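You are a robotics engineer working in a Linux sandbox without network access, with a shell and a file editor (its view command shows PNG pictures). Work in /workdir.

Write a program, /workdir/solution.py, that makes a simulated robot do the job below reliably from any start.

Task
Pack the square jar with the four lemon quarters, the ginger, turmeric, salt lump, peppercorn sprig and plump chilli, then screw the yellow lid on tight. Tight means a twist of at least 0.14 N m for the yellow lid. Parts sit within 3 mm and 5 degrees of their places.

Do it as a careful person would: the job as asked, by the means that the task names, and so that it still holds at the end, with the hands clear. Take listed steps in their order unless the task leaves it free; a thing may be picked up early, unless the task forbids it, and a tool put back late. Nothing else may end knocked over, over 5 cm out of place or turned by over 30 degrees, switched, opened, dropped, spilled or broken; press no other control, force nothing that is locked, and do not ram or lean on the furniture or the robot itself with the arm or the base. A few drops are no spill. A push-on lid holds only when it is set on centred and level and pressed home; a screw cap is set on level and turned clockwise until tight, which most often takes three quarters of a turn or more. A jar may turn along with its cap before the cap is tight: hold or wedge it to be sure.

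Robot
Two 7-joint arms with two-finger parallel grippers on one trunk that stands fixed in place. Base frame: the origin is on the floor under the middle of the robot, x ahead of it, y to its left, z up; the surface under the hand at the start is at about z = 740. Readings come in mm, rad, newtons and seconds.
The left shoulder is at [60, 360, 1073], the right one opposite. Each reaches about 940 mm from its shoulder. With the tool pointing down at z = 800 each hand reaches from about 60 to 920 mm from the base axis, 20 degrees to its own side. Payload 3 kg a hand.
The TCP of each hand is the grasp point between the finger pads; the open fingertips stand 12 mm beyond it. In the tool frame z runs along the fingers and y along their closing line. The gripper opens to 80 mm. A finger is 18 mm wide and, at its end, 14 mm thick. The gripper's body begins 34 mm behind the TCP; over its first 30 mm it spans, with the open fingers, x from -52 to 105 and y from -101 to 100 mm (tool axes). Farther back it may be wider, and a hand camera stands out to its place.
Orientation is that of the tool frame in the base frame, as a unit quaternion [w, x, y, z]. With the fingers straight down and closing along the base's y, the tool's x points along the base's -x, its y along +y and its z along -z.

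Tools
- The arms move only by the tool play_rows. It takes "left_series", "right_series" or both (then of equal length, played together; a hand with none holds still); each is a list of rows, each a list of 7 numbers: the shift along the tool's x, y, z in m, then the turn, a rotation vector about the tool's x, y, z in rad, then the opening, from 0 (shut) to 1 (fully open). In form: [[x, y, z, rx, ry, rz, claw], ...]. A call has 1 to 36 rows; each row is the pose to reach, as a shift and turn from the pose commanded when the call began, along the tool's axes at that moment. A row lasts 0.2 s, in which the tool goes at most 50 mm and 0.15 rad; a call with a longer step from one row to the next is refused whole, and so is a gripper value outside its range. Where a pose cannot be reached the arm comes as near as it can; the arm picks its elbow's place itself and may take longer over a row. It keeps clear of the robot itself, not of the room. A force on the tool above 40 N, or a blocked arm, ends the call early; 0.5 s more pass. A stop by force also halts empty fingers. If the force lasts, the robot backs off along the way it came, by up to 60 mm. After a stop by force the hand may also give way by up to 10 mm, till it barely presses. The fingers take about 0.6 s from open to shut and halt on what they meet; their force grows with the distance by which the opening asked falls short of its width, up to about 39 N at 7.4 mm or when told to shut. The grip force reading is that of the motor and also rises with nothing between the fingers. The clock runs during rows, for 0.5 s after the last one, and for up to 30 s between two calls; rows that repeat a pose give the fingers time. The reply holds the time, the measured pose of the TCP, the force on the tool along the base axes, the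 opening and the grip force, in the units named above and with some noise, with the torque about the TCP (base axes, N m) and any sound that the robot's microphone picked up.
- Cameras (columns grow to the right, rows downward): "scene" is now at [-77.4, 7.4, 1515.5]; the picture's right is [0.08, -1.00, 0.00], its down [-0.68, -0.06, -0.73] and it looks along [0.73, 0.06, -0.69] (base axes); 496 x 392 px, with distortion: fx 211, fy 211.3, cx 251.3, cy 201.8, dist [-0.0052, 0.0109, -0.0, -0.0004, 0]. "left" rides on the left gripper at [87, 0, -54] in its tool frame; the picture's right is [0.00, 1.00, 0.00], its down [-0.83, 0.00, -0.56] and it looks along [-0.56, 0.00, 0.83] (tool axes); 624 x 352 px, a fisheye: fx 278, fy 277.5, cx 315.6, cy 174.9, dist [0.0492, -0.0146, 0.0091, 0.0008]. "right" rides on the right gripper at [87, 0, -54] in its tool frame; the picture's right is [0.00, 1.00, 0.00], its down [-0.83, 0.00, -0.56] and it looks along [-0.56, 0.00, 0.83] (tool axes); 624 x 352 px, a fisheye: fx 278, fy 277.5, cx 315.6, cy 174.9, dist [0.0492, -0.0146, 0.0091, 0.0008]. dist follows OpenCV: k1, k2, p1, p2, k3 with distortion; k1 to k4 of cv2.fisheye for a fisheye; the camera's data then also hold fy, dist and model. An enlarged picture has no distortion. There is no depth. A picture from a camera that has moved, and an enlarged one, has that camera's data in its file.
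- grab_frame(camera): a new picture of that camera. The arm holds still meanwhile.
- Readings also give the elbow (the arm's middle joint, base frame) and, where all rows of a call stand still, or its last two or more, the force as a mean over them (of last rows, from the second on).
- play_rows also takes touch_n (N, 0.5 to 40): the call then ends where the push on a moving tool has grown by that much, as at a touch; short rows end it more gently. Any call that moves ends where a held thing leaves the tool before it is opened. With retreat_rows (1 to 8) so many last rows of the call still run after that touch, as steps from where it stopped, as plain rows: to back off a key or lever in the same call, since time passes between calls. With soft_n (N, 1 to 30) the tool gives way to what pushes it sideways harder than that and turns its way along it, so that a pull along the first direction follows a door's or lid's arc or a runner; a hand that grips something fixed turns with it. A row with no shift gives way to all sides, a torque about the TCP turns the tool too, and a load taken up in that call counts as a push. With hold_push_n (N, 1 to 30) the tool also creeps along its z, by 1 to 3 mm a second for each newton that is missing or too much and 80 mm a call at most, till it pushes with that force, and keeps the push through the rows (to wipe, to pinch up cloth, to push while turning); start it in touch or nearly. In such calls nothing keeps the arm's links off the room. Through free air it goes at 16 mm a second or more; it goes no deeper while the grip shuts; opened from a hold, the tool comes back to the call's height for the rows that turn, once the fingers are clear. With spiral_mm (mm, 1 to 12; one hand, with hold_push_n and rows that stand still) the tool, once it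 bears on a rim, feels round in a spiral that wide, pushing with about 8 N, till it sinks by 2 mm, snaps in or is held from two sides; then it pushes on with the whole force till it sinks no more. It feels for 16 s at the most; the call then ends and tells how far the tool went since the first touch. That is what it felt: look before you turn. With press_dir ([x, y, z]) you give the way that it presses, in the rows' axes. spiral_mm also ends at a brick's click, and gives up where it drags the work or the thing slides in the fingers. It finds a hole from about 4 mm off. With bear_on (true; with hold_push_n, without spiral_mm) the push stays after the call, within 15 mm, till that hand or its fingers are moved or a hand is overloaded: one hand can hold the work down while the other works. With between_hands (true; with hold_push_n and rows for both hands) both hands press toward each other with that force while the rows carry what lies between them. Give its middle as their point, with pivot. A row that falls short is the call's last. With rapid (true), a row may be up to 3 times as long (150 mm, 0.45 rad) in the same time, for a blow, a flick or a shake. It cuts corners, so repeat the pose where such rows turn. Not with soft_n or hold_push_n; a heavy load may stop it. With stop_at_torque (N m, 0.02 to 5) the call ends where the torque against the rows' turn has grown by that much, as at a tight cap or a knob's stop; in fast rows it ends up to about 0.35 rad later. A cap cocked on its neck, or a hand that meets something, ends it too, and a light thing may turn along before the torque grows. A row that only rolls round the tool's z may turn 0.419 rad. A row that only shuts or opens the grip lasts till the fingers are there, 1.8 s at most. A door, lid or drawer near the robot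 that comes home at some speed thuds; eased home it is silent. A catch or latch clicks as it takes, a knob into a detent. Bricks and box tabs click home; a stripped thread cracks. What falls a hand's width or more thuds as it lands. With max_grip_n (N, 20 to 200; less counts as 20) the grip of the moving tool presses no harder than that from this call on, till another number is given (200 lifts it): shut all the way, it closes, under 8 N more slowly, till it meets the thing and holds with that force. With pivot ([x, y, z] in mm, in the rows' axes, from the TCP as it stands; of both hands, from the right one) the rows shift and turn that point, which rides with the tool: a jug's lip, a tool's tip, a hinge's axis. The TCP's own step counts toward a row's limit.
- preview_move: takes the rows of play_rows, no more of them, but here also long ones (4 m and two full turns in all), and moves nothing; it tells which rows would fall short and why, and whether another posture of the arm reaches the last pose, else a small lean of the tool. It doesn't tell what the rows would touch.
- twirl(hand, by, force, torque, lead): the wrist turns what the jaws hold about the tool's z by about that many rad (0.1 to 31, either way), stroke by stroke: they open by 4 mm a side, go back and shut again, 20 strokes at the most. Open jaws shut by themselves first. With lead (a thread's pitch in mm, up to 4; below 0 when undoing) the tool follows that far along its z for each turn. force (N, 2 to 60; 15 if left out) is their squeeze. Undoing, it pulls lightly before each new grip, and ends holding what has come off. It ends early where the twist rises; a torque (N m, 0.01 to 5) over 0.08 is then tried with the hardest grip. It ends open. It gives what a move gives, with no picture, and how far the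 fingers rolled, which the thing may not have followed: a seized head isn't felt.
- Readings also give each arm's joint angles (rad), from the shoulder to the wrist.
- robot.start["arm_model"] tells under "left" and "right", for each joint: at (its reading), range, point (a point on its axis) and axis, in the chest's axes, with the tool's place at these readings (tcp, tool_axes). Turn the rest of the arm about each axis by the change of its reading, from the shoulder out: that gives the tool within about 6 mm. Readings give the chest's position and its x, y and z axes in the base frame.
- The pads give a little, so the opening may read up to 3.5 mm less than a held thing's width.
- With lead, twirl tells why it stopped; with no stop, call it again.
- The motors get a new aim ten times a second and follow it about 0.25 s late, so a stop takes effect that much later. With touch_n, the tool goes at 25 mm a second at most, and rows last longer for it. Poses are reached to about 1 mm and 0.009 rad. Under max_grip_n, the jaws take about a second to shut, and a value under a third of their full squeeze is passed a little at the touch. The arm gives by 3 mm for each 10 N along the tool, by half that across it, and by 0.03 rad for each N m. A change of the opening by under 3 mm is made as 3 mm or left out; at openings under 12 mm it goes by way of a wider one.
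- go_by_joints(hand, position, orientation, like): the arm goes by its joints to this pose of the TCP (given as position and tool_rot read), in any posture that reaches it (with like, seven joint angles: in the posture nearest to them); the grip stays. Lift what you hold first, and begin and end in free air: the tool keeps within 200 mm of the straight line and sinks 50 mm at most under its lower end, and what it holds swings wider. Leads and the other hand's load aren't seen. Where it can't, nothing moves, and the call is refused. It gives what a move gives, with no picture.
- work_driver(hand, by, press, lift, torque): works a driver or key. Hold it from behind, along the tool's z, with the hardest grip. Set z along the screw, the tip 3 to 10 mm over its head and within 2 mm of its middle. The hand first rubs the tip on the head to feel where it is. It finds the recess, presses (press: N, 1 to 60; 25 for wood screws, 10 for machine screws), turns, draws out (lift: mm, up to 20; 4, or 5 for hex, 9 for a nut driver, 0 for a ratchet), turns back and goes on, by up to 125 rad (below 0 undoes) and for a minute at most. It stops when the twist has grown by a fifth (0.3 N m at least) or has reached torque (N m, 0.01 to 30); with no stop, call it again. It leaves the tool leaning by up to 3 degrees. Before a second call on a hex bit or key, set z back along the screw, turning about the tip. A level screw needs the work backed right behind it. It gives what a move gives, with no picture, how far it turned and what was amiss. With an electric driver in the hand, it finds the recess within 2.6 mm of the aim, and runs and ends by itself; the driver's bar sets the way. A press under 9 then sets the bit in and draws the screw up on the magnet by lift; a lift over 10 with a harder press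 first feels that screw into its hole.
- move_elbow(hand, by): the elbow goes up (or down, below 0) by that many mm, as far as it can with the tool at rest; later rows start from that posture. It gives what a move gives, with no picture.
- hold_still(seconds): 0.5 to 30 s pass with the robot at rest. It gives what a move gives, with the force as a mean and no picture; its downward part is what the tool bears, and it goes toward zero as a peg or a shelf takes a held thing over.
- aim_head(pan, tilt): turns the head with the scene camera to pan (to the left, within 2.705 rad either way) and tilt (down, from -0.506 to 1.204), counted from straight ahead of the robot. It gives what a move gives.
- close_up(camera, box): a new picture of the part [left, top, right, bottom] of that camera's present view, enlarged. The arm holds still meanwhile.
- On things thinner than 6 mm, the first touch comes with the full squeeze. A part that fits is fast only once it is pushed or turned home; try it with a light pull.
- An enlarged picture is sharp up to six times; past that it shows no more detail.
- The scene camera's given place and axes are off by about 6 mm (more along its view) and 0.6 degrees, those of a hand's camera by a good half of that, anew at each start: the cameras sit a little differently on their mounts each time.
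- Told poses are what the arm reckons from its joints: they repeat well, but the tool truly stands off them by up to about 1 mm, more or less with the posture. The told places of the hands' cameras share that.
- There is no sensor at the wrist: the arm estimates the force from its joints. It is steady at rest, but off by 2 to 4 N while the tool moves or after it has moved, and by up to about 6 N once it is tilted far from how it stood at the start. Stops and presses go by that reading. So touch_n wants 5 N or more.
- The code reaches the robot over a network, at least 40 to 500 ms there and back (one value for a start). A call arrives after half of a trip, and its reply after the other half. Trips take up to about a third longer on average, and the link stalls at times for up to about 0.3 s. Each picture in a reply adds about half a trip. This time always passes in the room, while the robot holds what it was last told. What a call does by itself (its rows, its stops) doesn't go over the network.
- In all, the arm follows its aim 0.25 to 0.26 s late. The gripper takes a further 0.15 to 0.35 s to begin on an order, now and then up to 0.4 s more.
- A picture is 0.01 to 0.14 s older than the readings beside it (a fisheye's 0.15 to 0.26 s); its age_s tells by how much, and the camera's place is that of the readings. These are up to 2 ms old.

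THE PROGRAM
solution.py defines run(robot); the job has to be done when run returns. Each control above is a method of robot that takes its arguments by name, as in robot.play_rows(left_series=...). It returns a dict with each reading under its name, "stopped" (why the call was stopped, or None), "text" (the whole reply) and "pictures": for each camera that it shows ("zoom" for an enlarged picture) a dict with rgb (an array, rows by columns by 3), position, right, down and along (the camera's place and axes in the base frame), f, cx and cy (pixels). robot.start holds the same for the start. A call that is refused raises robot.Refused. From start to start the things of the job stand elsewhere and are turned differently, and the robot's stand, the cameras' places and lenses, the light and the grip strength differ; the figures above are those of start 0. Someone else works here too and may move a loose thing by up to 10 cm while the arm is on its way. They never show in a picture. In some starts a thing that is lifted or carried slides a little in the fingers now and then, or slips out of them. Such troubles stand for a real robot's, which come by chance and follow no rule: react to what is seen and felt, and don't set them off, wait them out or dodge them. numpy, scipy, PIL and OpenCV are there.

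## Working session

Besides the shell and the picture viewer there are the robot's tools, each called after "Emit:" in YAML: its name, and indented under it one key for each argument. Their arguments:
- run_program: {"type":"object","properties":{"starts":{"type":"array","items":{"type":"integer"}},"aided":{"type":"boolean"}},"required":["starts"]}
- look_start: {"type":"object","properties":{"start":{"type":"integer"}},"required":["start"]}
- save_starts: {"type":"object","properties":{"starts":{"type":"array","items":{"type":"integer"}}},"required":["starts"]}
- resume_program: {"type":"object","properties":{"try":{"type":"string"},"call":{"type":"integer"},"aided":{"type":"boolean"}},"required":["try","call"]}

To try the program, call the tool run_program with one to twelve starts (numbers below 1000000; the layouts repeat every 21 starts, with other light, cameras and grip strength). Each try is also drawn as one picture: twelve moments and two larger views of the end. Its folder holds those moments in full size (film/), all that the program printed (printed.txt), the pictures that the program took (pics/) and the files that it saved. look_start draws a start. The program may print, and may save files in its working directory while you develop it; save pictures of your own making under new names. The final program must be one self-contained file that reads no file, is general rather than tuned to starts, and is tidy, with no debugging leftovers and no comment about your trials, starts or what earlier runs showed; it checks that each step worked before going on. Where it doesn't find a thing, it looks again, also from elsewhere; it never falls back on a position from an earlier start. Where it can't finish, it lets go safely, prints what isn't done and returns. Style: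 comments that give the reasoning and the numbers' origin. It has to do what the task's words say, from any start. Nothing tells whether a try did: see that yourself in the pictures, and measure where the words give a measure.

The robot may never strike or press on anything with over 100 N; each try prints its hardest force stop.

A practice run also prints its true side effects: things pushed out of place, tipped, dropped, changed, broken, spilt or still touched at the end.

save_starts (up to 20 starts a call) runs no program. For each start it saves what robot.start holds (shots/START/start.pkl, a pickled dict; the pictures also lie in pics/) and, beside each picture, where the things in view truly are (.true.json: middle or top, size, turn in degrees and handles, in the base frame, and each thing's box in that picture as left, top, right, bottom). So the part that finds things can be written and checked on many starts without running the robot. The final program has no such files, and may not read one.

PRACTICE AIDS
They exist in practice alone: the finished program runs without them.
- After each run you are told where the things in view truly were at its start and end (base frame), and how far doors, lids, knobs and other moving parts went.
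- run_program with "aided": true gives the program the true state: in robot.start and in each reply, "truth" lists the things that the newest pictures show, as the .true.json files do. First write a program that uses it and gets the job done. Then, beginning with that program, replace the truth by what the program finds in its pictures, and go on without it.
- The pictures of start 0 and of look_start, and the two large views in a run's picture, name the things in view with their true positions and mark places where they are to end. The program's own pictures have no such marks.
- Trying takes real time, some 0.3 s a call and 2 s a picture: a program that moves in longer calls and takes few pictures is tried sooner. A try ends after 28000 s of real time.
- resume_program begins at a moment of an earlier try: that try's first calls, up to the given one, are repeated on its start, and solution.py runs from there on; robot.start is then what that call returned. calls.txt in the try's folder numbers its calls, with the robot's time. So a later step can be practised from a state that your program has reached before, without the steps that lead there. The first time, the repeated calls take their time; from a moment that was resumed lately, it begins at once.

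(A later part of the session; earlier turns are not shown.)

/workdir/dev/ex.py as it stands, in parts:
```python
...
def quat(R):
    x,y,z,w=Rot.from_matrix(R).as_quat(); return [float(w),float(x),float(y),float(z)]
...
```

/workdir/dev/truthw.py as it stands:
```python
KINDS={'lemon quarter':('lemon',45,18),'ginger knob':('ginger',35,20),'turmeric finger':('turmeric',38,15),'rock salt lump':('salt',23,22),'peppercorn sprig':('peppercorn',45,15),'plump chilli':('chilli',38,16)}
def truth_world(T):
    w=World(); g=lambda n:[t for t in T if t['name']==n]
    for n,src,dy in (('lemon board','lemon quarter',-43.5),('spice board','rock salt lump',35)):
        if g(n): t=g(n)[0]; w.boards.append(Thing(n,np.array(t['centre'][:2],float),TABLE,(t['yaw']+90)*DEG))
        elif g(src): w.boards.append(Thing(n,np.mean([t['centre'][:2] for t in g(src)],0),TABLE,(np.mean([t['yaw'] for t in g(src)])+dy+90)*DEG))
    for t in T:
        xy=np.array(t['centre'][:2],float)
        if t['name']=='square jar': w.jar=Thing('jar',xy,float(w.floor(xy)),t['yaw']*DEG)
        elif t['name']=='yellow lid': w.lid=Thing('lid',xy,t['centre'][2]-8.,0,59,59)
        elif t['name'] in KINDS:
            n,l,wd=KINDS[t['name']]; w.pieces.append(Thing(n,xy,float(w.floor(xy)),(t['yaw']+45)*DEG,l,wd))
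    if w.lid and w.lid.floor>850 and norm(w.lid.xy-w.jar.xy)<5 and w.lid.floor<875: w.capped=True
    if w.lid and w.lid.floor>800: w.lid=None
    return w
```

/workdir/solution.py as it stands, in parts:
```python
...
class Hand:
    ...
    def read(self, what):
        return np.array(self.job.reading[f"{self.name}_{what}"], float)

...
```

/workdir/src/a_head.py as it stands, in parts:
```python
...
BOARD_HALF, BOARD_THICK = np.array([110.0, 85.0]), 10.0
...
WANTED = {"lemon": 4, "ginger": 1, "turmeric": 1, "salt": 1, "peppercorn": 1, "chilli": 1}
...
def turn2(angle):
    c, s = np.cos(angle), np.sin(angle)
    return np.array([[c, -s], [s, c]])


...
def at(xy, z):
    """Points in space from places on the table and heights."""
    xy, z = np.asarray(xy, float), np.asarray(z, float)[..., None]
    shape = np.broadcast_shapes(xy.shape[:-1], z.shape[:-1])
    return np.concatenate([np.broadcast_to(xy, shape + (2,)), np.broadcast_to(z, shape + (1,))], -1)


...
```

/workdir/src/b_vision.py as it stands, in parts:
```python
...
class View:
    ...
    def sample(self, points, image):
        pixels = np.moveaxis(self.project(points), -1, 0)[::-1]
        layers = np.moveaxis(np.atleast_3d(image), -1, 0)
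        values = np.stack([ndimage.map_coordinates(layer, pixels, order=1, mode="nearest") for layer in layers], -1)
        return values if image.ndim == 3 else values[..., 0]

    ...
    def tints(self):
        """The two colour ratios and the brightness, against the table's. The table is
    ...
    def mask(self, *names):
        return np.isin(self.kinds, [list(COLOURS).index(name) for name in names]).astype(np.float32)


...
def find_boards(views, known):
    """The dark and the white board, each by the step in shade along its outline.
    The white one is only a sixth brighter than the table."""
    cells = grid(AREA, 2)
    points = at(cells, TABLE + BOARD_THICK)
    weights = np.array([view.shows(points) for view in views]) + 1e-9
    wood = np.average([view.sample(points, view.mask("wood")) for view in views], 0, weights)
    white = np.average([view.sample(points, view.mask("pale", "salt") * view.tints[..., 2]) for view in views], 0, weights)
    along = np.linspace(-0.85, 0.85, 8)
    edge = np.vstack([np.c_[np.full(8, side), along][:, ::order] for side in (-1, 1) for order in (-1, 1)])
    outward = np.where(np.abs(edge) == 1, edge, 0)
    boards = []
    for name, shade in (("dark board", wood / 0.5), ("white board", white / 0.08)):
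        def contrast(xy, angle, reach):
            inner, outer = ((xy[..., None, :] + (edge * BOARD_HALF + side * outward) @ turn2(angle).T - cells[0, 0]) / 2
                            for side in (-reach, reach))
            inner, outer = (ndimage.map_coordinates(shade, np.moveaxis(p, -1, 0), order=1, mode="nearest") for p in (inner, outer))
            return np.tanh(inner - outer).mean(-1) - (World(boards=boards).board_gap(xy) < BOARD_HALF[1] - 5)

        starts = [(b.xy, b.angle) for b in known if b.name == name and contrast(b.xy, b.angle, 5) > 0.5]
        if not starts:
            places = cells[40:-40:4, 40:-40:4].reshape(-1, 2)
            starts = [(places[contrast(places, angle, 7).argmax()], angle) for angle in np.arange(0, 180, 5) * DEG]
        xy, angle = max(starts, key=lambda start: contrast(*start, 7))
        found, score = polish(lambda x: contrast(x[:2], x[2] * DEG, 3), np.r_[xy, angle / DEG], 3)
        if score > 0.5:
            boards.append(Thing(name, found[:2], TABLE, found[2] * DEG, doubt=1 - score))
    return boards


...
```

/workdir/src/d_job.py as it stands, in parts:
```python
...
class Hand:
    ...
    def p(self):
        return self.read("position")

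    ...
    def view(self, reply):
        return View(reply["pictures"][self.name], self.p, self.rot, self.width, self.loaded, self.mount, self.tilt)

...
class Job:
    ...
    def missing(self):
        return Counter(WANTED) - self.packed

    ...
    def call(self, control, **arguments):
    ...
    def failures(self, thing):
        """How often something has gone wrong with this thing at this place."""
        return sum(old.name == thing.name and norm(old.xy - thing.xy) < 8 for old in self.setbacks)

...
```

```bash
cd /workdir; cat src/c_plan.py
```

```text
# ---------------------------------------------------------------- reach and room

def box_points(x, y, z, step=12):
    ticks = [np.linspace(a, b, int(np.ceil((b - a) / step)) + 1) for a, b in (x, y, z)]
    points = np.stack(combinations(*ticks), -1)
    return points[((points == points.min(0)) | (points == points.max(0))).any(1)]


# The hand in its own frame, as the other hand's camera shows it: body, the box on
# its back, camera, the camera's bracket, and the wrist's last link with its handle.
HAND_POINTS = np.vstack([
    box_points((-21, 21), (-103, 103), (-107, -34), 15),
    box_points((-53, -28), (-16, 16), (-80, -42)),
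    box_points((72, 108), (-15, 15), (-78, -47)),
    box_points((28, 72), (-5, 5), (-95, -72)),
    box_points((-44, 44), (-88, 60), (-165, -107), 30)])


def finger_points(opening):
    """The fingers' ends, 14 mm thick, and their knuckles, 25 mm thick."""
    one = np.vstack([box_points((-9, 9), (0, 14), (-7, 12), 9),
                     box_points((-10, 10), (14, 25), (-34, -22))]) + [0, opening / 2, 0]
    return np.vstack([one, one * [1, -1, 1]])


class Arm:
    """Kinematics of one arm, for many postures at once."""

    # Elbow up and half bent, wrist straight: far from every limit.
    EASY = np.array([0.0, 0.7, 0.0, 1.5, 0.0, 0.7, -0.8])
    STRETCHED = 0.56    # the elbow is straight at 0.47; this leaves 1 mm of reach

    def __init__(self, name, reading):
        self.name, model = name, reading["arm_model"][name]
        chest, axes = np.array(reading["chest position"]), np.array(reading["chest axes"])
        self.zero = np.array(model["at"])
        self.low, self.high = np.array(model["range"]).T + [[0.04], [-0.04]]
        self.low[3] = self.STRETCHED
        self.points = np.array(model["point"]) @ axes + chest
        self.axes = np.array(model["axis"]) @ axes
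        self.axes /= norm(self.axes)[:, None]
        self.cross = np.cross(np.eye(3), self.axes[:, None])
        self.tcp = np.array(model["tcp"]) @ axes + chest
        self.tool = (np.array(model["tool_axes"]) @ axes).T
        self.shoulder = self.points[0, :2]
        self.mirror = np.sign(self.axes[0, 2])

    def forward(self, q):
        """TCP, tool axes, and each joint's point and axis."""
        rot, shift = np.tile(np.eye(3), (len(q), 1, 1)), np.zeros((len(q), 3))
        points, axes = np.empty((2, len(q), 7, 3))
        for i, k in enumerate(self.cross):
            angle = (q[:, i] - self.zero[i])[:, None, None]
            points[:, i], axes[:, i] = rot @ self.points[i] + shift, rot @ self.axes[i]
            rot = rot @ (np.eye(3) + np.sin(angle) * k + (1 - np.cos(angle)) * k @ k)
            shift = points[:, i] - rot @ self.points[i]
        return rot @ self.tcp + shift, rot @ self.tool, points, axes

    def solve(self, p, rot, q, steps):
        """Least joint motion toward the poses, which is how the robot follows rows.
        Gives the postures and what is left of the error (300 mm count as 1 rad)."""
        q, free = q.copy(), np.ones(q.shape)
        for _ in range(steps):
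            here, tool, points, axes = self.forward(q)
            twist = Rotation.from_matrix(rot @ tool.transpose(0, 2, 1)).as_rotvec()
            error = np.hstack([(p - here) / 300, twist])
            jac = np.dstack([np.cross(axes, here[:, None] - points) / 300, axes]) * free[..., None]
            gram = jac.transpose(0, 2, 1) @ jac + 1e-3 * np.eye(6)
            step = (jac @ np.linalg.solve(gram, error[..., None]))[..., 0]
            q += step * np.minimum(1, 0.3 / (np.abs(step).max(1, keepdims=True) + 1e-9))
            free = np.where((q < self.low) | (q > self.high), 0.2, 1.0)
            q = np.clip(q, self.low, self.high)
        return q, 300 * norm(error)

    def strain(self, q):
        """Grows near the joints' limits, at full stretch and with the elbow swung out."""
        room = np.minimum(q - self.low, self.high - q)
        return (np.maximum(1 - room / 0.35, 0) ** 2).sum(1) + 0.3 * q[:, 2] ** 2 + 0.1 * q[:, 4] ** 2

    def posture(self, p, rot):
        """An elbow-up posture for each pose and its strain (infinite out of reach)."""
        toward = azimuth(p[:, :2] - self.shoulder)
        sideways = (rot[:, :2, 2] * heading(toward + np.pi / 2)).sum(1)
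        q = np.tile(self.EASY, (len(p), 1))
        q[:, 0] = self.mirror * toward
        # Fingers that point ahead at more than 70 degrees need the forearm rolled over.
        q[:, 4] = np.where(rot[:, 2, 2] > -np.cos(70 * DEG), np.copysign(2, self.mirror * sideways), 0)
        _, tool, _, axes = self.forward(q)
        rest = tool.transpose(0, 2, 1) @ rot
        roll = np.arctan2(rest[:, 1, 0] - rest[:, 0, 1], rest[:, 0, 0] + rest[:, 1, 1])
        q[:, 6] += roll * (axes[:, 6] * tool[:, :, 2]).sum(1)
        q, error = self.solve(p, rot, np.clip(q, self.low, self.high), 45)
        return q, np.where(error < 0.5, self.strain(q), np.inf)

    def follow(self, p, rot, q, shift):
        """The postures after a straight shift of the tool, and whether it gets there."""
        good = np.ones(len(q), bool)
        for part in np.linspace(0, 1, 5)[1:]:
            q, error = self.solve(p + part * shift, rot, q, 8)
            good &= error < 1
        return q, good

    def link_points(self, q):
        """The undersides of the forearm and wrist: 60 mm round their axes, and the
        wrist's housing, which stands out 130 mm to one side."""
        _, tool, points, axes = self.forward(q)
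        elbow, wrist = points[:, 3], points[:, 5]
        middles = [wrist, wrist + 70 * self.mirror * axes[:, 5], points[:, 6] - 100 * tool[:, :, 2],
                   0.8 * wrist + 0.2 * elbow, 0.6 * wrist + 0.4 * elbow]
        ring = heading(np.arange(8) * np.pi / 4)
        shell = np.vstack([at(60 * ring, 0), at(42 * ring, -42), [[0, 0, -60]]])
        return (np.stack(middles, 1)[:, :, None] + shell).reshape(len(q), -1, 3)


@dataclass
class Pose:
    """One way to place a hand, with the posture that it is approached in from above."""
    hand: str
    p: np.ndarray
    facing: float
    lean: float
    q: np.ndarray
    cost: float
    low: np.ndarray      # where hand and arm are lower than the jar's top
    opening: float       # of the fingers on the way down

    @property
    def rot(self):
        return tool_axes(self.facing, self.lean)

    @property
    def above(self):
        return at(self.p[:2], TRANSIT)

    def clears(self, spots, slack):
        """Whether the jar could stand at these places; 5 mm for errors of sight."""
        return cKDTree(self.low).query(spots)[0] > JAR_CORNER + 5 + slack


def place_hand(arm, world, p, facing, lean, cost, opening=0.0, target=None):
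    """Of the given poses, those that the arm reaches from above without touching
    anything that lies on the table, the best first."""
    p, rot = np.broadcast_to(p, (len(facing), 3)), tool_axes(facing, lean)
    opening = np.broadcast_to(opening, len(facing))
    q, strain = arm.posture(p, rot)
    high, good = arm.follow(p, rot, q, (TRANSIT - p[:, 2:]) * UP)
    links, poses = arm.link_points(q), []
    for i in np.flatnonzero(good & np.isfinite(strain)):
        body = np.vstack([HAND_POINTS @ rot[i].T + p[i], links[i]])
        fingers = finger_points(opening[i]) @ rot[i].T + p[i]
        low = body[body[:, 2] < TABLE + BOARD_THICK + PIECE_HEIGHT + 3]
        if ((low[:, 2] < world.height(low[:, :2], 6) + 3).any()
                or (fingers[:, 2] < world.height(fingers[:, :2], 2, ignore=target)).any()):
            continue
        points = np.vstack([body, fingers])
        low = points[points[:, 2] < RIM + 4, :2]
        poses.append(Pose(arm.name, p[i], facing[i], lean[i], high[i], cost[i] + strain[i], low, opening[i]))
    return sorted(poses, key=lambda pose: pose.cost)


def piece_grips(arm, world, piece, cramped):
    """Grips across a piece's middle, with the fingertips just over what it lies on.

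    Closing fingers square up a piece that is askew. The more the hand leans now, the
    more upright the piece can be let go; a lump fits any way. Where it is cramped or
    far off, the grips have less room to spare, and may be higher and more askew."""
    lump = piece.length < 30
    if cramped:
        askew, spare, leans, lifts = 48, 8, (0, 15, 30, 45, 60), (1.5, 6, BOARD_THICK + 0.5)
    else:
        askew, spare, leans, lifts = 24, 22, (10, 20, 30, 40), (1.5,)
    turns = np.array([turn for turn in range(-180, 180, 12) if lump or abs(wrap(turn, 180)) <= askew])
    turn, lean, lift = combinations(turns * DEG, np.array(leans) * DEG, lifts)
    skew = np.abs(wrap(turn, np.pi))
    cost = (skew / (60 * DEG if lump else 18 * DEG)) ** 2 + ((lean - (15 if lump else 30) * DEG) / (15 * DEG)) ** 2
    cost += lift + np.abs(piece.xy[1] - arm.shoulder[1]) / 300     # each arm keeps to its side if it can
    opening = piece.width + spare + (0 if lump else 0.8 * (piece.length - piece.width) * np.sin(skew))
    p = at(piece.xy, piece.floor + lift + tip_drop(lean))
    return place_hand(arm, world, p, piece.angle + turn, lean, cost, opening, piece)


def lid_grips(arm, world):
    """Grips across the lid, leaning only for reach. The lid clings to an opening pad if
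    its top edge is 9, 15 or 21 mm from the fingertips, so the TCP (12) is always put
    level with that edge."""
    facing, lean = combinations(np.arange(0, 360, 15) * DEG, np.array([0, 12, -12, 24, -24]) * DEG)
    p = at(world.lid.xy, world.lid.floor + LID_HEIGHT)
    return place_hand(arm, world, p, facing, lean, np.abs(lean) / (6 * DEG), 2 * LID_RADIUS + 13, world.lid)


def neck_grips(arm, world, spot):
    """Grips on the jar's neck or tight lid from above, that reach the spot as well. The
    neck is 19 mm high; the fingertips stay 3 mm over the shoulder."""
    toward = azimuth(world.jar.xy - arm.shoulder)
    facing, lean = combinations(toward + np.array([150, 180, 210]) * DEG, np.array([0, -12, -24, -36]) * DEG)
    z = SEATED - PITCH + LID_HEIGHT if world.capped else RIM - 16 + tip_drop(lean)
    here, there = (place_hand(arm, world, at(xy, z), facing, lean, np.abs(lean) / (12 * DEG), 76)
                   for xy in (world.jar.xy, spot))
    return [pose for pose in here if (pose.facing, pose.lean) in [(p.facing, p.lean) for p in there]]


def mouth_poses(arm, world, load):
    """Poses that hold a piece upright over the mouth, fingertips 4 mm over the rim."""
    turn, lean = combinations(np.arange(-45, 46, 15) * DEG, np.array([-20, -30, -40, -50]) * DEG)
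    facing = azimuth(world.jar.xy - arm.shoulder) + np.pi + turn
    tilt = load.pose.lean - lean
    cost = (load.thing.length * np.cos(tilt) / 10) ** 2 + (turn / (45 * DEG)) ** 2 + (lean / (50 * DEG)) ** 2
    p = at(world.jar.xy - (tool_axes(facing, lean) @ load.aim)[:, :2], RIM + 4 + tip_drop(lean))
    return place_hand(arm, world, p, facing, lean, cost)


def lid_on_poses(arm, world, load):
    """Poses in which the lid rests level on the thread."""
    facing = np.arange(0, 360, 30) * DEG
    lean = np.full(len(facing), load.pose.lean)
    p = at(world.jar.xy, SEATED) - tool_axes(facing, lean) @ load.aim
    return place_hand(arm, world, p, facing, lean, np.abs(wrap(facing - load.pose.facing)), load.pose.opening)


BACK_OFF = 45.0     # from holding the jar to having the fingertips 15 mm clear of it


def side_grip(spots, facing):
    """The holding hand lies almost level, so that the lid and the other hand stay free
    above it. 68 mm up, its back clears a board; 13 mm short of the jar's axis, its
    camera clears the turning hand."""
    return at(spots - 13 * heading(facing), TABLE + 68), 87 * DEG


def holding_facings(jar):
    """Toward the sides of the jar that the right arm can get at, and how far askew. Up
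    to 14 degrees the jar fits between the open fingers, which then square it up."""
    side, skew = combinations(jar.angle + np.arange(4) * np.pi / 2, np.array([0, -7, -14]) * DEG)
    facing = wrap(side + skew)
    fit = np.abs(facing - 60 * DEG) < 65 * DEG
    return facing[fit], np.abs(skew[fit])


def holding_poses(arm, world, spot):
    """Poses that are BACK_OFF short of holding the jar at the spot."""
    facing, skew = holding_facings(world.jar)
    p, lean = side_grip(spot, facing)
    poses = place_hand(arm, world, p - at(BACK_OFF * heading(facing), 0), facing, np.full(len(facing), lean),
                       np.abs(facing - np.pi / 2) + skew / (5 * DEG), 80)
    return [pose for pose in poses
            if arm.follow(pose.above[None], pose.rot[None], pose.q[None], p[facing == pose.facing] - pose.above)[1][0]]


def grips_by_spot(arms, world, things, spots, slack, cramped):
    """For each thing in turn its grips, each with the spots at which the jar would be
    out of the way and could then be filled or closed, even if it stood `slack` off."""
    def reaches(arm, p, facing, lean):
        p = p + at((12 + slack) * heading(azimuth(spots - arm.shoulder)), 0)     # 12 mm to spare
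        return arm.posture(p, tool_axes(np.broadcast_to(facing, len(p)), lean))[1] < 2

    left, right = arms["left"], arms["right"]
    fills = {arm: reaches(arm, at(spots, RIM + 20), azimuth(arm.shoulder - spots), -50 * DEG) for arm in (left, right)}
    for thing in things:
        if thing is world.lid:
            closes = reaches(left, at(spots, RIM), azimuth(left.shoulder - spots), 0)
            closes &= np.any([reaches(right, side_grip(spots, facing)[0], facing, 87 * DEG)
                              for facing in holding_facings(world.jar)[0]], 0)
            options = [(pose, closes) for pose in lid_grips(left, world)]
        else:
            options = [(pose, fills[arm]) for arm in fills for pose in piece_grips(arm, world, thing, cramped)]
        yield [(pose, usable & pose.clears(spots, slack)) for pose, usable in options]


def choose_grip(arms, world, thing, cramped):
    """The best grip on a thing with the jar where it stands, if there is one."""
    if thing is world.lid and not holding_poses(arms["right"], world, world.jar.xy):
        return None
    options, = grips_by_spot(arms, world, [thing], world.jar.xy[None], 0, cramped)
    return min((pose for pose, free in options if free[0]), key=lambda pose: pose.cost, default=None)


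def choose_spot(arms, world, things, cramped):
    """A new spot for a jar that is in the way of the first thing, or out of reach. It
    serves as many of the things, in their order, as any spot does, and is near and
    over clear table if it can be."""
    slack = 3.0      # how exactly the jar is set down and seen again
    spots = np.stack(combinations(np.arange(600.0, 880, 8), np.arange(-60.0, 400, 8)), -1)
    spots = spots[world.height(spots, JAR_CORNER + 8) == TABLE]
    served, going = np.zeros(len(spots)), np.ones(len(spots), bool)
    for options in grips_by_spot(arms, world, things, spots, slack, cramped):
        going &= np.any([free for _, free in options] + [np.zeros_like(going)], 0)
        served += going
    order = np.argsort(norm(spots - world.jar.xy) + 20 * (path_height(world, spots) - TABLE) - 100 * served)
    for spot in spots[order[served[order] > 0][:120]]:
        nearby = spot + slack * heading(np.arange(4) * np.pi / 2) if things[0] is world.lid else []
        if (all(holding_poses(arms["right"], world, xy) for xy in nearby)
                and any(neck_grips(arm, world, spot) for arm in arms.values())):
            return spot
    return None


def path_height(world, spots):
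    """The highest thing that the jar passes over on its way to each spot."""
    path = np.linspace(np.broadcast_to(world.jar.xy, np.shape(spots)), spots, 20)
    return world.height(path, JAR_CORNER).max(0)
```

```bash
cd /workdir; cat src/d_job.py | head -520
```

```text
# ---------------------------------------------------------------- moving

@dataclass
class Load:
    """What a hand holds, and how it was gripped."""
    thing: Thing
    pose: Pose
    aim: np.ndarray      # in the tool's frame, the point that has to meet the mouth's middle


class Hand:
    """One arm and its camera. Each move is checked against the pose read afterwards."""

    def __init__(self, job, name):
        self.job, self.name, self.arm = job, name, Arm(name, job.reading)
        self.opening, self.station = 80.0, None
        self.mount, self.tilt = None, np.zeros(3)
        self.mount = find_mount(self.view(job.reading))

    def read(self, what):
        return np.array(self.job.reading[f"{self.name}_{what}"], float)

    @property
    def p(self):
        return self.read("position")

    @property
    def rot(self):
        return Rotation.from_quat(self.read("tool_rot"), scalar_first=True).as_matrix()

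    @property
    def width(self):
        return float(self.read("gripper_width"))

    @property
    def holds(self):
        """Empty fingers either bear no force or have shut on each other."""
        return self.read("gripper_force") > 2 and self.width > 4

    @property
    def loaded(self):
        return self.job.load is not None and self.job.load.pose.hand == self.name

    def view(self, reply):
        return View(reply["pictures"][self.name], self.p, self.rot, self.width, self.loaded, self.mount, self.tilt)

    def look(self):
        return self.view(self.job.call("grab_frame", camera=self.name))

    def play(self, steps, **limits):
        """Plays rows of shift (mm) and turn in the tool's frame; tells if they were stopped."""
        rows = [[*(np.array(step[:3]) / 1000).tolist(), *map(float, step[3:]), self.opening / 80] for step in steps]
        return bool(self.job.call("play_rows", **{f"{self.name}_series": rows}, **limits)["stopped"])

    def step_to(self, p, rot):
        return np.r_[self.rot.T @ (p - self.p), Rotation.from_matrix(self.rot.T @ rot).as_rotvec()]

    def slide(self, p, rot=None, step=30.0, **limits):
        """Goes straight to a pose; tells if a touch stopped it."""
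        self.station = None
        whole = self.step_to(p, self.rot if rot is None else rot)
        count = int(min(max(norm(whole[:3]) / step, norm(whole[3:]) / 0.12), 35)) + 1
        if self.play(np.linspace(0, whole, count + 1)[1:], **limits):
            return True
        if norm(p - self.p) > 6:
            raise Trouble(f"the {self.name} arm fell short")
        return False

    def lower(self, p, rot=None, early=0.0):
        """Goes slowly to a pose that should be free, or nearly so: a touch may end the
        move that much early. 8 N is twice the force's error."""
        start = self.p
        if not self.slide(p, rot, touch_n=8):
            return
        if norm(self.p - p) > early:
            self.slide(start, step=10)
            raise Trouble(f"the {self.name} hand touched something")
        self.slide(self.p + 1.5 * UP)

    def rise(self):
        if self.p[2] < TRANSIT - 5:
            self.slide(at(self.p[:2], TRANSIT))

    def travel(self, p, rot, like=None):
        """Goes by the joints, high over everything. The robot refuses some such moves
        with a load; rows then trace the same way."""
        self.rise()
        self.station = None
        q = self.arm.posture(p[None], rot[None])[0] if like is None else like[None]
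        q = self.arm.solve(p[None], rot[None], q, 20)[0][0]
        quat = Rotation.from_matrix(rot).as_quat(scalar_first=True)
        try:
            self.job.call("go_by_joints", hand=self.name, position=p.tolist(), orientation=quat.tolist(), like=q.tolist())
        except Trouble:
            start = self.read("joint angles")
            way = self.arm.forward(np.linspace(start, q, int(np.abs(q - start).max() / 0.6) + 2)[1:-1])
            for pose in [*zip(*way[:2]), (p, rot)]:
                if self.slide(*pose):
                    break
        if norm(self.step_to(p, rot) / [10, 10, 10, 0.1, 0.1, 0.1]) > 1:
            raise Trouble(f"the {self.name} arm did not arrive")

    def grip(self, opening, force=20):
        """20 N is the gentlest grip there is; 200 lifts the limit."""
        self.opening = float(np.clip(opening, 0, 80))
        self.play([np.zeros(6)], max_grip_n=force)

    def pinch(self):
        """Even the gentlest grip can crush the soft pieces. They are 14 to 15 mm thick
        and the squeeze grows by 4 N a mm, so asking for 11.5 holds them with about 12 N."""
        self.grip(11.5)
        if self.read("gripper_force") < 5:
            self.grip(8.5)       # caught by a thin end


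# ---------------------------------------------------------------- the job

# TCP, facing and lean of each hand where it waits, out of the other's way, where it
# sees the whole table from in front, and where it sees behind the jar.
STATIONS = {
    ("left", "wait"): ((480, 520, 1080), 125, -15), ("right", "wait"): ((480, -330, 1080), 225, -15),
    ("left", "front"): ((605, 270, 1100), 180, -5), ("right", "front"): ((605, -50, 1100), 180, -5),
    ("left", "over"): ((710, 270, 1040), 10, 20), ("right", "over"): ((710, -40, 1040), 0, 20),
}

# The lid is tried twice where the neck is seen, then round that. With its 2 mm of play
# this covers every place within 4 mm.
LID_TRIES = [*np.zeros((2, 2)), *3.3 * heading(np.arange(0, 360, 60) * DEG)]

# Within this turn the hand on the lid clears the camera of the hand that holds the jar.
STROKE, NOTCH = 80 * DEG, 10 * DEG
# A lid that binds sooner is cocked; one still loose later has not taken the thread.
LEAST_TURN, MOST_TURN = 180 * DEG, 720 * DEG


class Job:
    def __init__(self, robot):
        self.robot, self.reading, self.load = robot, robot.start, None
        self.hands = {name: Hand(self, name) for name in HANDS}
        self.arms = {name: hand.arm for name, hand in self.hands.items()}
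        self.world = World()
        self.packed = Counter()
        self.home = None         # where the jar stood before it was set aside
        self.lid_tries = cycle(LID_TRIES)
        self.torques = []        # one for each notch that the lid has been turned
        self.tight = False
        self.target, self.setbacks = None, []
        self.troubles = 0        # since the last step that went well

    @property
    def missing(self):
        return Counter(WANTED) - self.packed

    @property
    def jar_aside(self):
        """Up to 50 mm counts as in its place; 10 of them are left for errors of sight."""
        return self.home is not None and bool(norm(self.world.jar.xy - self.home) > 40)

    @property
    def turned(self):
        return len(self.torques) * NOTCH

    @property
    def lid_top(self):
        """Its height on the jar; it sinks as it is turned."""
        return SEATED + LID_HEIGHT - PITCH * min(self.turned / (2 * np.pi), 1)

    def call(self, control, **arguments):
        try:
            reply = getattr(self.robot, control)(**arguments)
        except self.robot.Refused as refusal:
            raise Trouble(f"{control} was refused: {refusal}") from None
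        if "left_position" in reply:
            self.reading = reply
        return reply

    def send(self, name, station):
        """Takes a hand to a station; after trouble, 40 mm off it, each time another way."""
        hand = self.take(name) if station == "over" else self.hands[name]
        if hand.station != station:
            p, facing, lean = STATIONS[name, station]
            aside = 40 * heading(self.troubles * 140 * DEG) * (self.troubles > 0)
            hand.travel(p + at(aside, 0), tool_axes(facing * DEG, lean * DEG))
            hand.station = station
        return hand

    def take(self, name):
        """The hand that works next, with the other one out of its way."""
        self.send(HANDS[name == "left"], "wait")
        return self.hands[name]

    def approach(self, pose):
        hand = self.take(pose.hand)
        hand.travel(pose.above, pose.rot, pose.q)
        return hand

    def look_from(self, station):
        """A view from each hand, first from the one that is over the table."""
        views = {}
        for name in sorted(HANDS, key=lambda name: self.hands[name].station == "wait"):
            hand = self.send(name, station)
            if not hand.loaded and hand.opening < 80:
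                hand.grip(80)        # out of the picture's middle
            views[name] = hand.look()
        return [views[name] for name in HANDS]

    def calibrate(self):
        """Measures each camera's tilt on the lid. If the cameras then disagree on the
        lid's place, it was moved meanwhile."""
        for _ in range(3):
            tilts, places = [], []
            for views in zip(self.look_from("over"), self.look_from("front")):
                lids = [find_lid(view, AREA, TABLE) for view in views]
                if all(lids):
                    tilts.append(find_tilt(views, [at(lid.xy, TABLE + LID_HEIGHT / 2) for lid in lids]))
                    places.append((lids[0].xy + lids[1].xy) / 2)
            if len(tilts) == 2 and norm(np.array(tilts)).max() < 1.5 * DEG and norm(places[0] - places[1]) < 6:
                self.hands["left"].tilt, self.hands["right"].tilt = tilts
                return

    def failures(self, thing):
        """How often something has gone wrong with this thing at this place."""
        return sum(old.name == thing.name and norm(old.xy - thing.xy) < 8 for old in self.setbacks)

    def survey(self):
        """Looks at the table from in front; also from behind if that leaves something
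        unseen, if the jar is at a new place, and before the jar is closed."""
        old, views = self.world, []
        for station in ("front", "over"):
            views += self.look_from(station)
            try:
                world = see_world(views, old)
            except Trouble:
                if station == "over":
                    raise
                continue
            world.pieces = [piece for piece in world.pieces if self.failures(piece) < (5 if self.missing[piece.name] else 2)]
            out = Counter(thing.name for thing in world.pieces + [self.load and self.load.thing] if thing)
            known = old.jar is not None and norm(world.jar.xy - old.jar.xy) < 10
            world.jar.angle = old.jar.angle if known else jar_angle(views, world.jar.xy)
            if known and (self.load or world.capped or world.lid and out) and out >= self.missing:
                break
        self.world = world

    def confirm(self, view, thing):
        """Where a close view shows the thing. If it is missed a second time at a place
        where the survey has shown it again since, the survey is believed."""
        self.target = thing
        seen = see_again(view, thing, self.world)
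        if seen is None and not self.failures(thing):
            raise Trouble(f"the {thing.name} is no longer there")
        return seen or thing

    def check_load(self):
        if self.load and not self.hands[self.load.pose.hand].holds:
            name, self.load = self.load.thing.name, None
            raise Trouble(f"the {name} slipped out")

    def fetch(self, thing, pose):
        """Picks up a piece or the lid, after a last look from close by."""
        hand = self.approach(pose)
        hand.grip(pose.opening)
        hand.lower(pose.p + 70 * UP, pose.rot)
        seen = self.confirm(hand.look(), thing)
        p = at(seen.xy, pose.p[2])
        hand.slide(p + 30 * UP, pose.rot)
        # A board that was not seen is felt; after a miss, so is one that is not there.
        deeper = BOARD_THICK * (self.failures(thing) > 1)
        hand.lower(p - deeper * UP, pose.rot, early=deeper + BOARD_THICK + 1)
        floor = thing.floor + BOARD_THICK * round((hand.p[2] - p[2]) / BOARD_THICK)
        if thing.name == "lid":
            hand.grip(0, 200)
            aim = at(hand.p[:2], floor)
        else:
            hand.pinch()
            # Most of the way from the middle to the end that will hang down.
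            aim = at(hand.p[:2] + heading(pose.facing) * (thing.length - thing.width) / 3, floor + 8)
        if not (hand.holds and 0.5 * thing.width < hand.width < thing.width + 12):
            raise Trouble(f"the fingers missed the {thing.name}")
        self.load = Load(thing, pose, hand.rot.T @ (aim - hand.p))
        hand.rise()
        self.check_load()

    def put_back(self):
        """Lays the load down where it came from."""
        pose = self.load.pose
        hand = self.approach(pose)
        hand.slide(pose.p, pose.rot, touch_n=6)
        self.load = None
        hand.grip(pose.opening)
        hand.rise()

    def drop_in(self):
        """Lets the piece go end first into the jar."""
        jar = self.world.jar
        poses = mouth_poses(self.arms[self.load.pose.hand], self.world, self.load)
        if not poses:
            return self.put_back()
        pose = poses[self.failures(jar) % len(poses)]
        hand = self.take(pose.hand)
        # Less leant, the camera sees into the mouth; drawn back, the arm still reaches.
        hand.travel(pose.above + at(50 * heading(pose.facing), 0), tool_axes(pose.facing, -25 * DEG), pose.q)
        self.check_load()
        p = pose.p + at(self.confirm(hand.look(), jar).xy - jar.xy, 0)
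        hand.slide(p + 35 * UP, pose.rot)
        hand.lower(p, pose.rot)
        self.check_load()
        self.packed[self.load.thing.name] += 1
        self.load = None
        hand.grip(hand.width + 16)
        hand.rise()

    def move_jar(self, spot):
        """Carries the jar by its neck, only just clear of what is on the way."""
        world = self.world
        poses = [pose for arm in self.arms.values() for pose in neck_grips(arm, world, spot)]
        if not poses:
            raise Trouble("no hand can move the jar")
        pose = min(poses, key=lambda pose: pose.cost)
        hand = self.approach(pose)
        hand.grip(pose.opening)
        p = at(self.confirm(hand.look(), world.jar).xy, pose.p[2])
        hand.slide(p + 35 * UP, pose.rot)
        hand.lower(p, pose.rot)
        hand.grip(0, 200)
        if self.home is None:
            self.home = world.jar.xy
        lift = path_height(world, spot) - TABLE + 6
        try:
            for goal, step in ((p + lift * UP, 5), (at(spot, p[2] + lift), 15)):
                if not hand.holds:
                    raise Trouble("the jar is not in the fingers")
                hand.slide(goal, step=step)
        finally:
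            hand.lower(at(hand.p[:2], p[2] - 1), early=np.inf)
        hand.grip(pose.opening)
        hand.rise()
        world.jar.xy = spot

    def set_lid(self):
        """Lowers the lid till it rests on the thread. If it lands on the rim, it is lifted
        and tried beside that, since pressing on would cock it. If it stops at any other
        height, it has slid or tipped in the fingers and is laid down to be gripped afresh."""
        jar, hand = self.world.jar, self.hands["left"]
        poses = lid_on_poses(hand.arm, self.world, self.load)
        if not poses:
            return self.put_back()
        pose = poses[0]
        self.approach(pose)
        self.check_load()
        aim = pose.p + at(self.confirm(hand.look(), jar).xy - jar.xy, 0)
        hand.slide(aim + 45 * UP, pose.rot)
        for offset in islice(self.lid_tries, len(LID_TRIES)):
            p = aim + at(offset, 0)
            hand.lower(p + 25 * UP, pose.rot)
            touched = hand.slide(p - 6 * UP, pose.rot, step=1.0, touch_n=6)
            self.check_load()
            if not touched:
                raise Trouble("the lid found no neck to rest on")
            gap = hand.p[2] - p[2]
            if gap < 2:          # twice the arm's error
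                self.load, self.torques = None, []
                hand.grip(pose.opening)
                return hand.rise()
            if abs(SEATED + gap - RIM) > 2:
                break
        self.put_back()
        raise Trouble("the lid did not go on")

    def stroke(self, hand):
        """Grips the lid and turns it notch by notch, slowly, so that a stop comes in time.
        Tells whether it was firm within three notches. Firm is well over the 0.14 N m
        that are asked: a stop at 0.45, or the 0.3 at which the fingers slip, which is
        told from the loose lid's torque by the mean of three readings (error 0.06)."""
        hand.grip(0)
        if abs(hand.width - 2 * LID_RADIUS) > 4:
            raise Trouble("the fingers missed the lid")
        for notches in range(1, round(STROKE / NOTCH) + 1):
            stopped = hand.play([[0, 0, 0, 0, 0, min(i / 5, 1) * NOTCH] for i in range(1, 8)], stop_at_torque=0.45)
            self.torques.append(hand.read("ft_torque")[2])
            loose = np.mean(self.torques[:round(LEAST_TURN / NOTCH)])
            if stopped or notches >= 3 and np.mean(self.torques[-3:]) > loose + 0.18:
                break
        return notches <= 3

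    def screw(self):
        """One hand holds the jar; the other turns the lid till it is firm in three
        fresh grips running, as one reading may deceive."""
        world, hand = self.world, self.hands["left"]
        holds = holding_poses(self.arms["right"], world, world.jar.xy)
        if not holds:
            raise Trouble("the jar cannot be held where it stands")
        hold, holder = holds[0], self.approach(holds[0])
        before = hold.p + at(self.confirm(holder.look(), world.jar).xy - world.jar.xy, 0)
        holder.lower(before, hold.rot)
        try:
            holder.lower(before + at(BACK_OFF * heading(hold.facing), 0), hold.rot)
            holder.grip(0, 200)
            if not 2 * JAR_HALF - 5 < holder.width < 2 * JAR_CORNER:
                raise Trouble("the fingers missed the jar")
            start = tool_axes(hold.facing + STROKE / 2)
            hand.travel(at(world.jar.xy, TRANSIT), start)
            hand.grip(74)
            xy = self.confirm(hand.look(), world.jar).xy
            hand.lower(at(xy, self.lid_top), start)
            firm = 0
            while not self.tight and self.turned < MOST_TURN:
                firm = firm + 1 if self.stroke(hand) else 0
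                self.tight = firm == 3
                hand.grip(74)
                hand.slide(at(xy, self.lid_top), start)
        finally:
            hand.grip(80)
            self.send("left", "wait")
            holder.grip(80)
            holder.slide(before, hold.rot, step=10)
            holder.rise()

    def go_for(self, things):
        """Picks up the first of these things, or else makes room for that."""
        self.target = things[0]
        for cramped in (False, True):
            if pose := choose_grip(self.arms, self.world, things[0], cramped):
                return self.fetch(things[0], pose)
            if (spot := choose_spot(self.arms, self.world, things, cramped)) is not None:
                return self.move_jar(spot)
        raise Trouble(f"no grip reaches the {things[0].name}")

    def step(self):
        """Looks, and does whatever comes next; tells when nothing is left."""
        self.target = None
        self.survey()
        self.check_load()
        world = self.world
        if self.tight:
            if not self.jar_aside:
                return True
            self.move_jar(self.home)
        elif world.capped:
            if self.turned >= MOST_TURN:
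                return True
            self.screw()
        elif self.load is None:
            if self.missing and not world.pieces and self.troubles < 3:
                raise Trouble(f"not in sight: {', '.join(self.missing)}")
            things = sorted(world.pieces, key=lambda piece: (self.failures(piece) > 1, list(WANTED).index(piece.name), piece.xy[0]))
            things += [world.lid] if world.lid else []
            if not things:
                raise Trouble("the lid is not in sight")
            self.go_for(things)
        if self.load:
            self.set_lid() if self.load.thing.name == "lid" else self.drop_in()
        return False

    def attempt(self, action, *arguments):
        """Does a step. After trouble, fingers with no load open and both hands rise."""
        try:
            done, self.troubles = action(*arguments), 0
            return done
        except Trouble as trouble:
            print("Trouble:", trouble)
        self.troubles += 1
        self.setbacks += [self.target] if self.target else []
        for hand in self.hands.values():
            if hand.station != "wait":
                hand.station = None
            with suppress(Trouble):
                if not hand.loaded and hand.opening < hand.width + 10:
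                    hand.grip(hand.width + 16)
                hand.rise()
        return False

    def work(self):
        self.attempt(self.calibrate)
        for _ in range(40):          # a job without trouble takes about 15 steps
            if self.attempt(self.step):
                break
        if self.load:
            self.attempt(self.put_back)
        for name in HANDS:
            self.attempt(self.send, name, "wait")
        undone = [f"{count} {name} not seen to go in" for name, count in self.missing.items()]
        undone += ["the lid is not screwed home"] * (not self.tight or self.turned < LEAST_TURN)
        undone += ["the jar is not back in its place"] * self.jar_aside
        print("Not done: " + "; ".join(undone) if undone else "The jar is packed and its lid is tight.")


def run(robot):
    Job(robot).work()
```

```bash
cd /workdir; cat dev/build.sh; dev/build.sh final; python -m pyflakes solution.py 2>&1 | head; awk 'length>120' solution.py | wc -l; awk 'length>130' solution.py; ls; cat dev/sum.sh
```

```text
#!/bin/bash
# build.sh dev [extra files] | final
cd /workdir
if [ "$1" = final ]; then cat src/a_head.py src/b_vision.py src/c_plan.py src/d_job.py > solution.py
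else shift; cat src/a_head.py src/b_vision.py src/c_plan.py src/d_job.py dev/truthw.py dev/aid.py "$@" > solution.py; fi
python -c "import ast;ast.parse(open('solution.py').read())"; python -m pyflakes solution.py 2>/dev/null; wc -l solution.py
1259 solution.py
python3.13: No module named pyflakes
7
            inner, outer = (ndimage.map_coordinates(shade, np.moveaxis(p, -1, 0), order=1, mode="nearest") for p in (inner, outer))
            things = sorted(world.pieces, key=lambda piece: (self.failures(piece) > 1, list(WANTED).index(piece.name), piece.xy[0]))
dev
pics
runs
shots
solution.py
src
start0
tab.py
tab2.py
#!/bin/bash
# one-paragraph digest of each run of a batch
for d in /workdir/runs/$1_*; do echo "== $(basename $d): $(grep -E '#[0-9]+ (move_jar|screw|fetch|put_back)' $d/out.txt | sed -E 's/^\[[0-9]+\] #[0-9]+ //; s/fetch (...).*/\1/; s/move_jar/MJ/; s/ +/ /g' | tr '\n' ' ' | sed 's/lem /l/g; s/gin tur sal pep chi/gtspc/') | $(grep '   turned' $d/out.txt | tail -1 | cut -c4-14) |$(grep '  seat' $d/out.txt | tr -s ' '| tr '\n' ' ')"
grep -E "Trouble|BELIEVED|!!!|Not done|heard|moved (square|lemon|ginger|turm|rock|plump|spice)|lemon at|stopped in" $d/out.txt | grep -v "'stroke'\|'set_lid'\|'slide', 'slide'" | python3 -c "
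import sys,re
for l in sys.stdin:
    m=re.search(r'moved (.*?) \[(.*?)\] -> \[(.*?)\] yaw (\S+) (\S+) tilt (\S+)',l)
    if m:
        a,b=eval(m[2]),eval(m[3])
        if m[1]=='square jar' and abs(float(m[4])-float(m[5]))<6 and m[6]=='0' and abs(a[2]-b[2])<1 and max(abs(a[0]-b[0]),abs(a[1]-b[1]))<35: continue
    print(l[:170].rstrip())" | uniq | head -${2:-14}; done
```

```bash
cd /workdir; awk 'length>120 {print FILENAME": "FNR": "$0}' src/*.py; python - <<'E'
import ast,re,collections
src=open('solution.py').read()
t=ast.parse(src)
names=set()
for n in ast.walk(t):
    if isinstance(n,(ast.FunctionDef,ast.ClassDef)): names.add(n.name)
    if isinstance(n,ast.Name) and isinstance(n.ctx,ast.Store): names.add(n.id)
    if isinstance(n,ast.arg): names.add(n.arg)
    if isinstance(n,ast.alias): names.add(n.asname or n.name)
    if isinstance(n,ast.Attribute) and isinstance(n.ctx,ast.Store): names.add(n.attr)
for n in sorted(names):
    c=len(re.findall(r'\b'+re.escape(n)+r'\b',src))
    if c<2: print(n,c)
# per-function unused locals/args
for f in ast.walk(t):
    if isinstance(f,ast.FunctionDef):
        st={a.arg for a in f.args.args}|{n.id for n in ast.walk(f) if isinstance(n,ast.Name) and isinstance(n.ctx,ast.Store)}
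        ld={n.id for n in ast.walk(f) if isinstance(n,ast.Name) and isinstance(n.ctx,ast.Load)}
        u=st-ld-{'_','self'}
        if u: print(f.name,u)
E
```

```text
src/b_vision.py: 184:         return np.diff([view.sample(at(xy[..., None, :] + (radius + side) * outward, z), view.grey) for side in sides], axis=0)
src/b_vision.py: 233:     white = np.average([view.sample(points, view.mask("pale", "salt") * view.tints[..., 2]) for view in views], 0, weights)
src/b_vision.py: 242:             inner, outer = (ndimage.map_coordinates(shade, np.moveaxis(p, -1, 0), order=1, mode="nearest") for p in (inner, outer))
src/b_vision.py: 259:     labels, count = ndimage.label(cv2.morphologyEx(mask, cv2.MORPH_OPEN, cv2.getStructuringElement(cv2.MORPH_ELLIPSE, (7, 7))))
src/d_job.py: 95:             self.job.call("go_by_joints", hand=self.name, position=p.tolist(), orientation=quat.tolist(), like=q.tolist())
src/d_job.py: 239:             world.pieces = [piece for piece in world.pieces if self.failures(piece) < (5 if self.missing[piece.name] else 2)]
src/d_job.py: 448:             things = sorted(world.pieces, key=lambda piece: (self.failures(piece) > 1, list(WANTED).index(piece.name), piece.xy[0]))
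```

```bash
cd /workdir; cp -r src dev/src_048; python - <<'E'
import re
def sub(path,a,b):
    s=open(path).read(); assert s.count(a)==1,(a,s.count(a)); open(path,'w').write(s.replace(a,b))
v='src/b_vision.py'; j='src/d_job.py'
sub(v,'''        return np.diff([view.sample(at(xy[..., None, :] + (radius + side) * outward, z), view.grey) for side in sides], axis=0)
''','''        rings = [at(xy[..., None, :] + (radius + side) * outward, z) for side in sides]
        return np.diff([view.sample(ring, view.grey) for ring in rings], axis=0)
''')
sub(v,'''    wood = np.average([view.sample(points, view.mask("wood")) for view in views], 0, weights)
    white = np.average([view.sample(points, view.mask("pale", "salt") * view.tints[..., 2]) for view in views], 0, weights)
''','''    wood = [view.sample(points, view.mask("wood")) for view in views]
    white = [view.sample(points, view.mask("pale", "salt") * view.tints[..., 2]) for view in views]
    wood, white = np.average(wood, 0, weights), np.average(white, 0, weights)
''')
sub(v,'''            inner, outer = ((xy[..., None, :] + (edge * BOARD_HALF + side * outward) @ turn2(angle).T - cells[0, 0]) / 2
                            for side in (-reach, reach))
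            inner, outer = (ndimage.map_coordinates(shade, np.moveaxis(p, -1, 0), order=1, mode="nearest") for p in (inner, outer))
''','''            rings = [xy[..., None, :] + (edge * BOARD_HALF + side * outward) @ turn2(angle).T for side in (-reach, reach)]
            indices = np.moveaxis((np.array(rings) - cells[0, 0]) / 2, -1, 0)
            inner, outer = ndimage.map_coordinates(shade, indices, order=1, mode="nearest")
''')
sub(v,'''    labels, count = ndimage.label(cv2.morphologyEx(mask, cv2.MORPH_OPEN, cv2.getStructuringElement(cv2.MORPH_ELLIPSE, (7, 7))))
''','''    brush = cv2.getStructuringElement(cv2.MORPH_ELLIPSE, (7, 7))
    labels, count = ndimage.label(cv2.morphologyEx(mask, cv2.MORPH_OPEN, brush))
''')
sub(j,'''            self.job.call("go_by_joints", hand=self.name, position=p.tolist(), orientation=quat.tolist(), like=q.tolist())
''','''            self.job.call("go_by_joints", hand=self.name, position=p.tolist(), orientation=quat.tolist(),
                          like=q.tolist())
''')
sub(j,'''            world.pieces = [piece for piece in world.pieces if self.failures(piece) < (5 if self.missing[piece.name] else 2)]
''','''            # A patch that is never caught is no piece; sooner so if none of its kind is missing.
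            world.pieces = [piece for piece in world.pieces
                            if self.failures(piece) < (5 if self.missing[piece.name] else 2)]
''')
sub(j,'''            things = sorted(world.pieces, key=lambda piece: (self.failures(piece) > 1, list(WANTED).index(piece.name), piece.xy[0]))
''','''            # In the order of the task, the nearest lemon first; what keeps failing goes last.
            things = sorted(world.pieces, key=lambda piece: (
                self.failures(piece) > 1, list(WANTED).index(piece.name), piece.xy[0]))
''')
E
awk 'length>120 {print FILENAME": "FNR": "$0}' src/*.py; sed -n 228,252p src/b_vision.py; cat dev/data.py | head -40; ls dev
```

```text
src/b_vision.py: 242:             rings = [xy[..., None, :] + (edge * BOARD_HALF + side * outward) @ turn2(angle).T for side in (-reach, reach)]
    """The dark and the white board, each by the step in shade along its outline.
    The white one is only a sixth brighter than the table."""
    cells = grid(AREA, 2)
    points = at(cells, TABLE + BOARD_THICK)
    weights = np.array([view.shows(points) for view in views]) + 1e-9
    wood = [view.sample(points, view.mask("wood")) for view in views]
    white = [view.sample(points, view.mask("pale", "salt") * view.tints[..., 2]) for view in views]
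    wood, white = np.average(wood, 0, weights), np.average(white, 0, weights)
    along = np.linspace(-0.85, 0.85, 8)
    edge = np.vstack([np.c_[np.full(8, side), along][:, ::order] for side in (-1, 1) for order in (-1, 1)])
    outward = np.where(np.abs(edge) == 1, edge, 0)
    boards = []
    for name, shade in (("dark board", wood / 0.5), ("white board", white / 0.08)):
        def contrast(xy, angle, reach):
            rings = [xy[..., None, :] + (edge * BOARD_HALF + side * outward) @ turn2(angle).T for side in (-reach, reach)]
            indices = np.moveaxis((np.array(rings) - cells[0, 0]) / 2, -1, 0)
            inner, outer = ndimage.map_coordinates(shade, indices, order=1, mode="nearest")
            return np.tanh(inner - outer).mean(-1) - (World(boards=boards).board_gap(xy) < BOARD_HALF[1] - 5)

        starts = [(b.xy, b.angle) for b in known if b.name == name and contrast(b.xy, b.angle, 5) > 0.5]
        if not starts:
            places = cells[40:-40:4, 40:-40:4].reshape(-1, 2)
            starts = [(places[contrast(places, angle, 7).argmax()], angle) for angle in np.arange(0, 180, 5) * DEG]
        xy, angle = max(starts, key=lambda start: contrast(*start, 7))
        found, score = polish(lambda x: contrast(x[:2], x[2] * DEG, 3), np.r_[xy, angle / DEG], 3)
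import pickle,glob,cv2,numpy as np
def runs(pat='0*'):
    return sorted(d[:-8] for d in glob.glob(f'/workdir/runs/{pat}/log.pkl') if d.split('/')[-2]>='014')
def log(d):
    L=pickle.load(open(d+'/log.pkl','rb'))
    for e in L: e['pic']['rgb']=cv2.imdecode(e['pic']['rgb'],1)
    return L
def save(path,ims,cols,W=None):
    if W: ims=[cv2.resize(i,(W,int(i.shape[0]*W/i.shape[1])),interpolation=cv2.INTER_AREA if W<i.shape[1] else cv2.INTER_CUBIC) for i in ims]
    H=max(i.shape[0] for i in ims); W=max(i.shape[1] for i in ims); R=-(-len(ims)//cols)
    o=np.zeros((R*H,cols*W,3),np.uint8)
    for k,i in enumerate(ims): o[k//cols*H:k//cols*H+i.shape[0],k%cols*W:k%cols*W+i.shape[1]]=np.clip(i,0,255)
    cv2.imwrite(path,o[:,:,::-1])
exec(open('/workdir/src/a_head.py').read()+open('/workdir/src/b_vision.py').read()+open('/workdir/dev/truthw.py').read(),globals())
np.set_printoptions(precision=2,suppress=True,linewidth=170)
def mkview(pic,r,h,cal=(None,(0,0,0)),loaded=False):
    return View(pic,np.array(r[h+'_position']),Rotation.from_quat(r[h+'_tool_rot'],scalar_first=True).as_matrix(),r[h+'_gripper_width'],loaded,*cal)
def view(e,cal=(None,(0,0,0))): return mkview(e['pic'],e['reading'],e['cam'],cal,bool(e['load']) and e['reading'][e['cam']+'_gripper_force']>5)
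def start(s): return pickle.load(open(f'/workdir/shots/{s}/start.pkl','rb'))

def mounts(d,L=None):
    import os
    if os.path.exists(d+'/cal.pkl'): return pickle.load(open(d+'/cal.pkl','rb'))
    L=L or log(d); S=start(int(d.split('start')[1])); out={}
    for h in HANDS:
        m=find_mount(mkview(S['pictures'][h],S,h))
        vs=[view(e,(m,(0,0,0))) for e in L[:8] if e['cam']==h and e['kind']!='zoom']
        lids=[find_lid(v,AREA,TABLE) for v in vs]
        t=find_tilt(vs,[at(l.xy,748) for l in lids]) if all(lids) else np.zeros(3)
        print(d,h,m,t/DEG,[l and l.xy for l in lids])
        out[h]=(m,t)
    pickle.dump(out,open(d+'/cal.pkl','wb')); return out
def tr(e,name):
    t=[t for t in e['truth'] if t['name']==name]; return t[0] if t else None
def ortho(v,xy,z,half,res,img=None):
    g=np.arange(-half,half+res/2,res); G=np.stack(np.meshgrid(g,g,indexing='ij'),-1)
    return v.sample(at(xy+G,z),v.picture['rgb'].astype(np.float32) if img is None else img)
RING=heading(np.arange(0,360,7.5)*DEG)
aid.py
ba.py
base.py
build.sh
cam.py
col.py
data.py
e1.py
ev.py
ex.py
held.py
held2.py
held3.py
held4.py
jarset.py
jev.py
kin.py
lay.py
lidrel.py
model.py
mont.py
raw.py
res.py
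rimset.py
scenes.py
src_048
sum.sh
t.py
t2.py
t3.py
t4.py
t5.py
t6.py
t7.py
t7.txt
tour.py
truthw.py
v1.py
v10.py
v11.py
v12.py
v2.py
v3.py
v3h.py
v4.py
v5.py
v6.py
v7.py
v8.py
v9.py
x1.py
```

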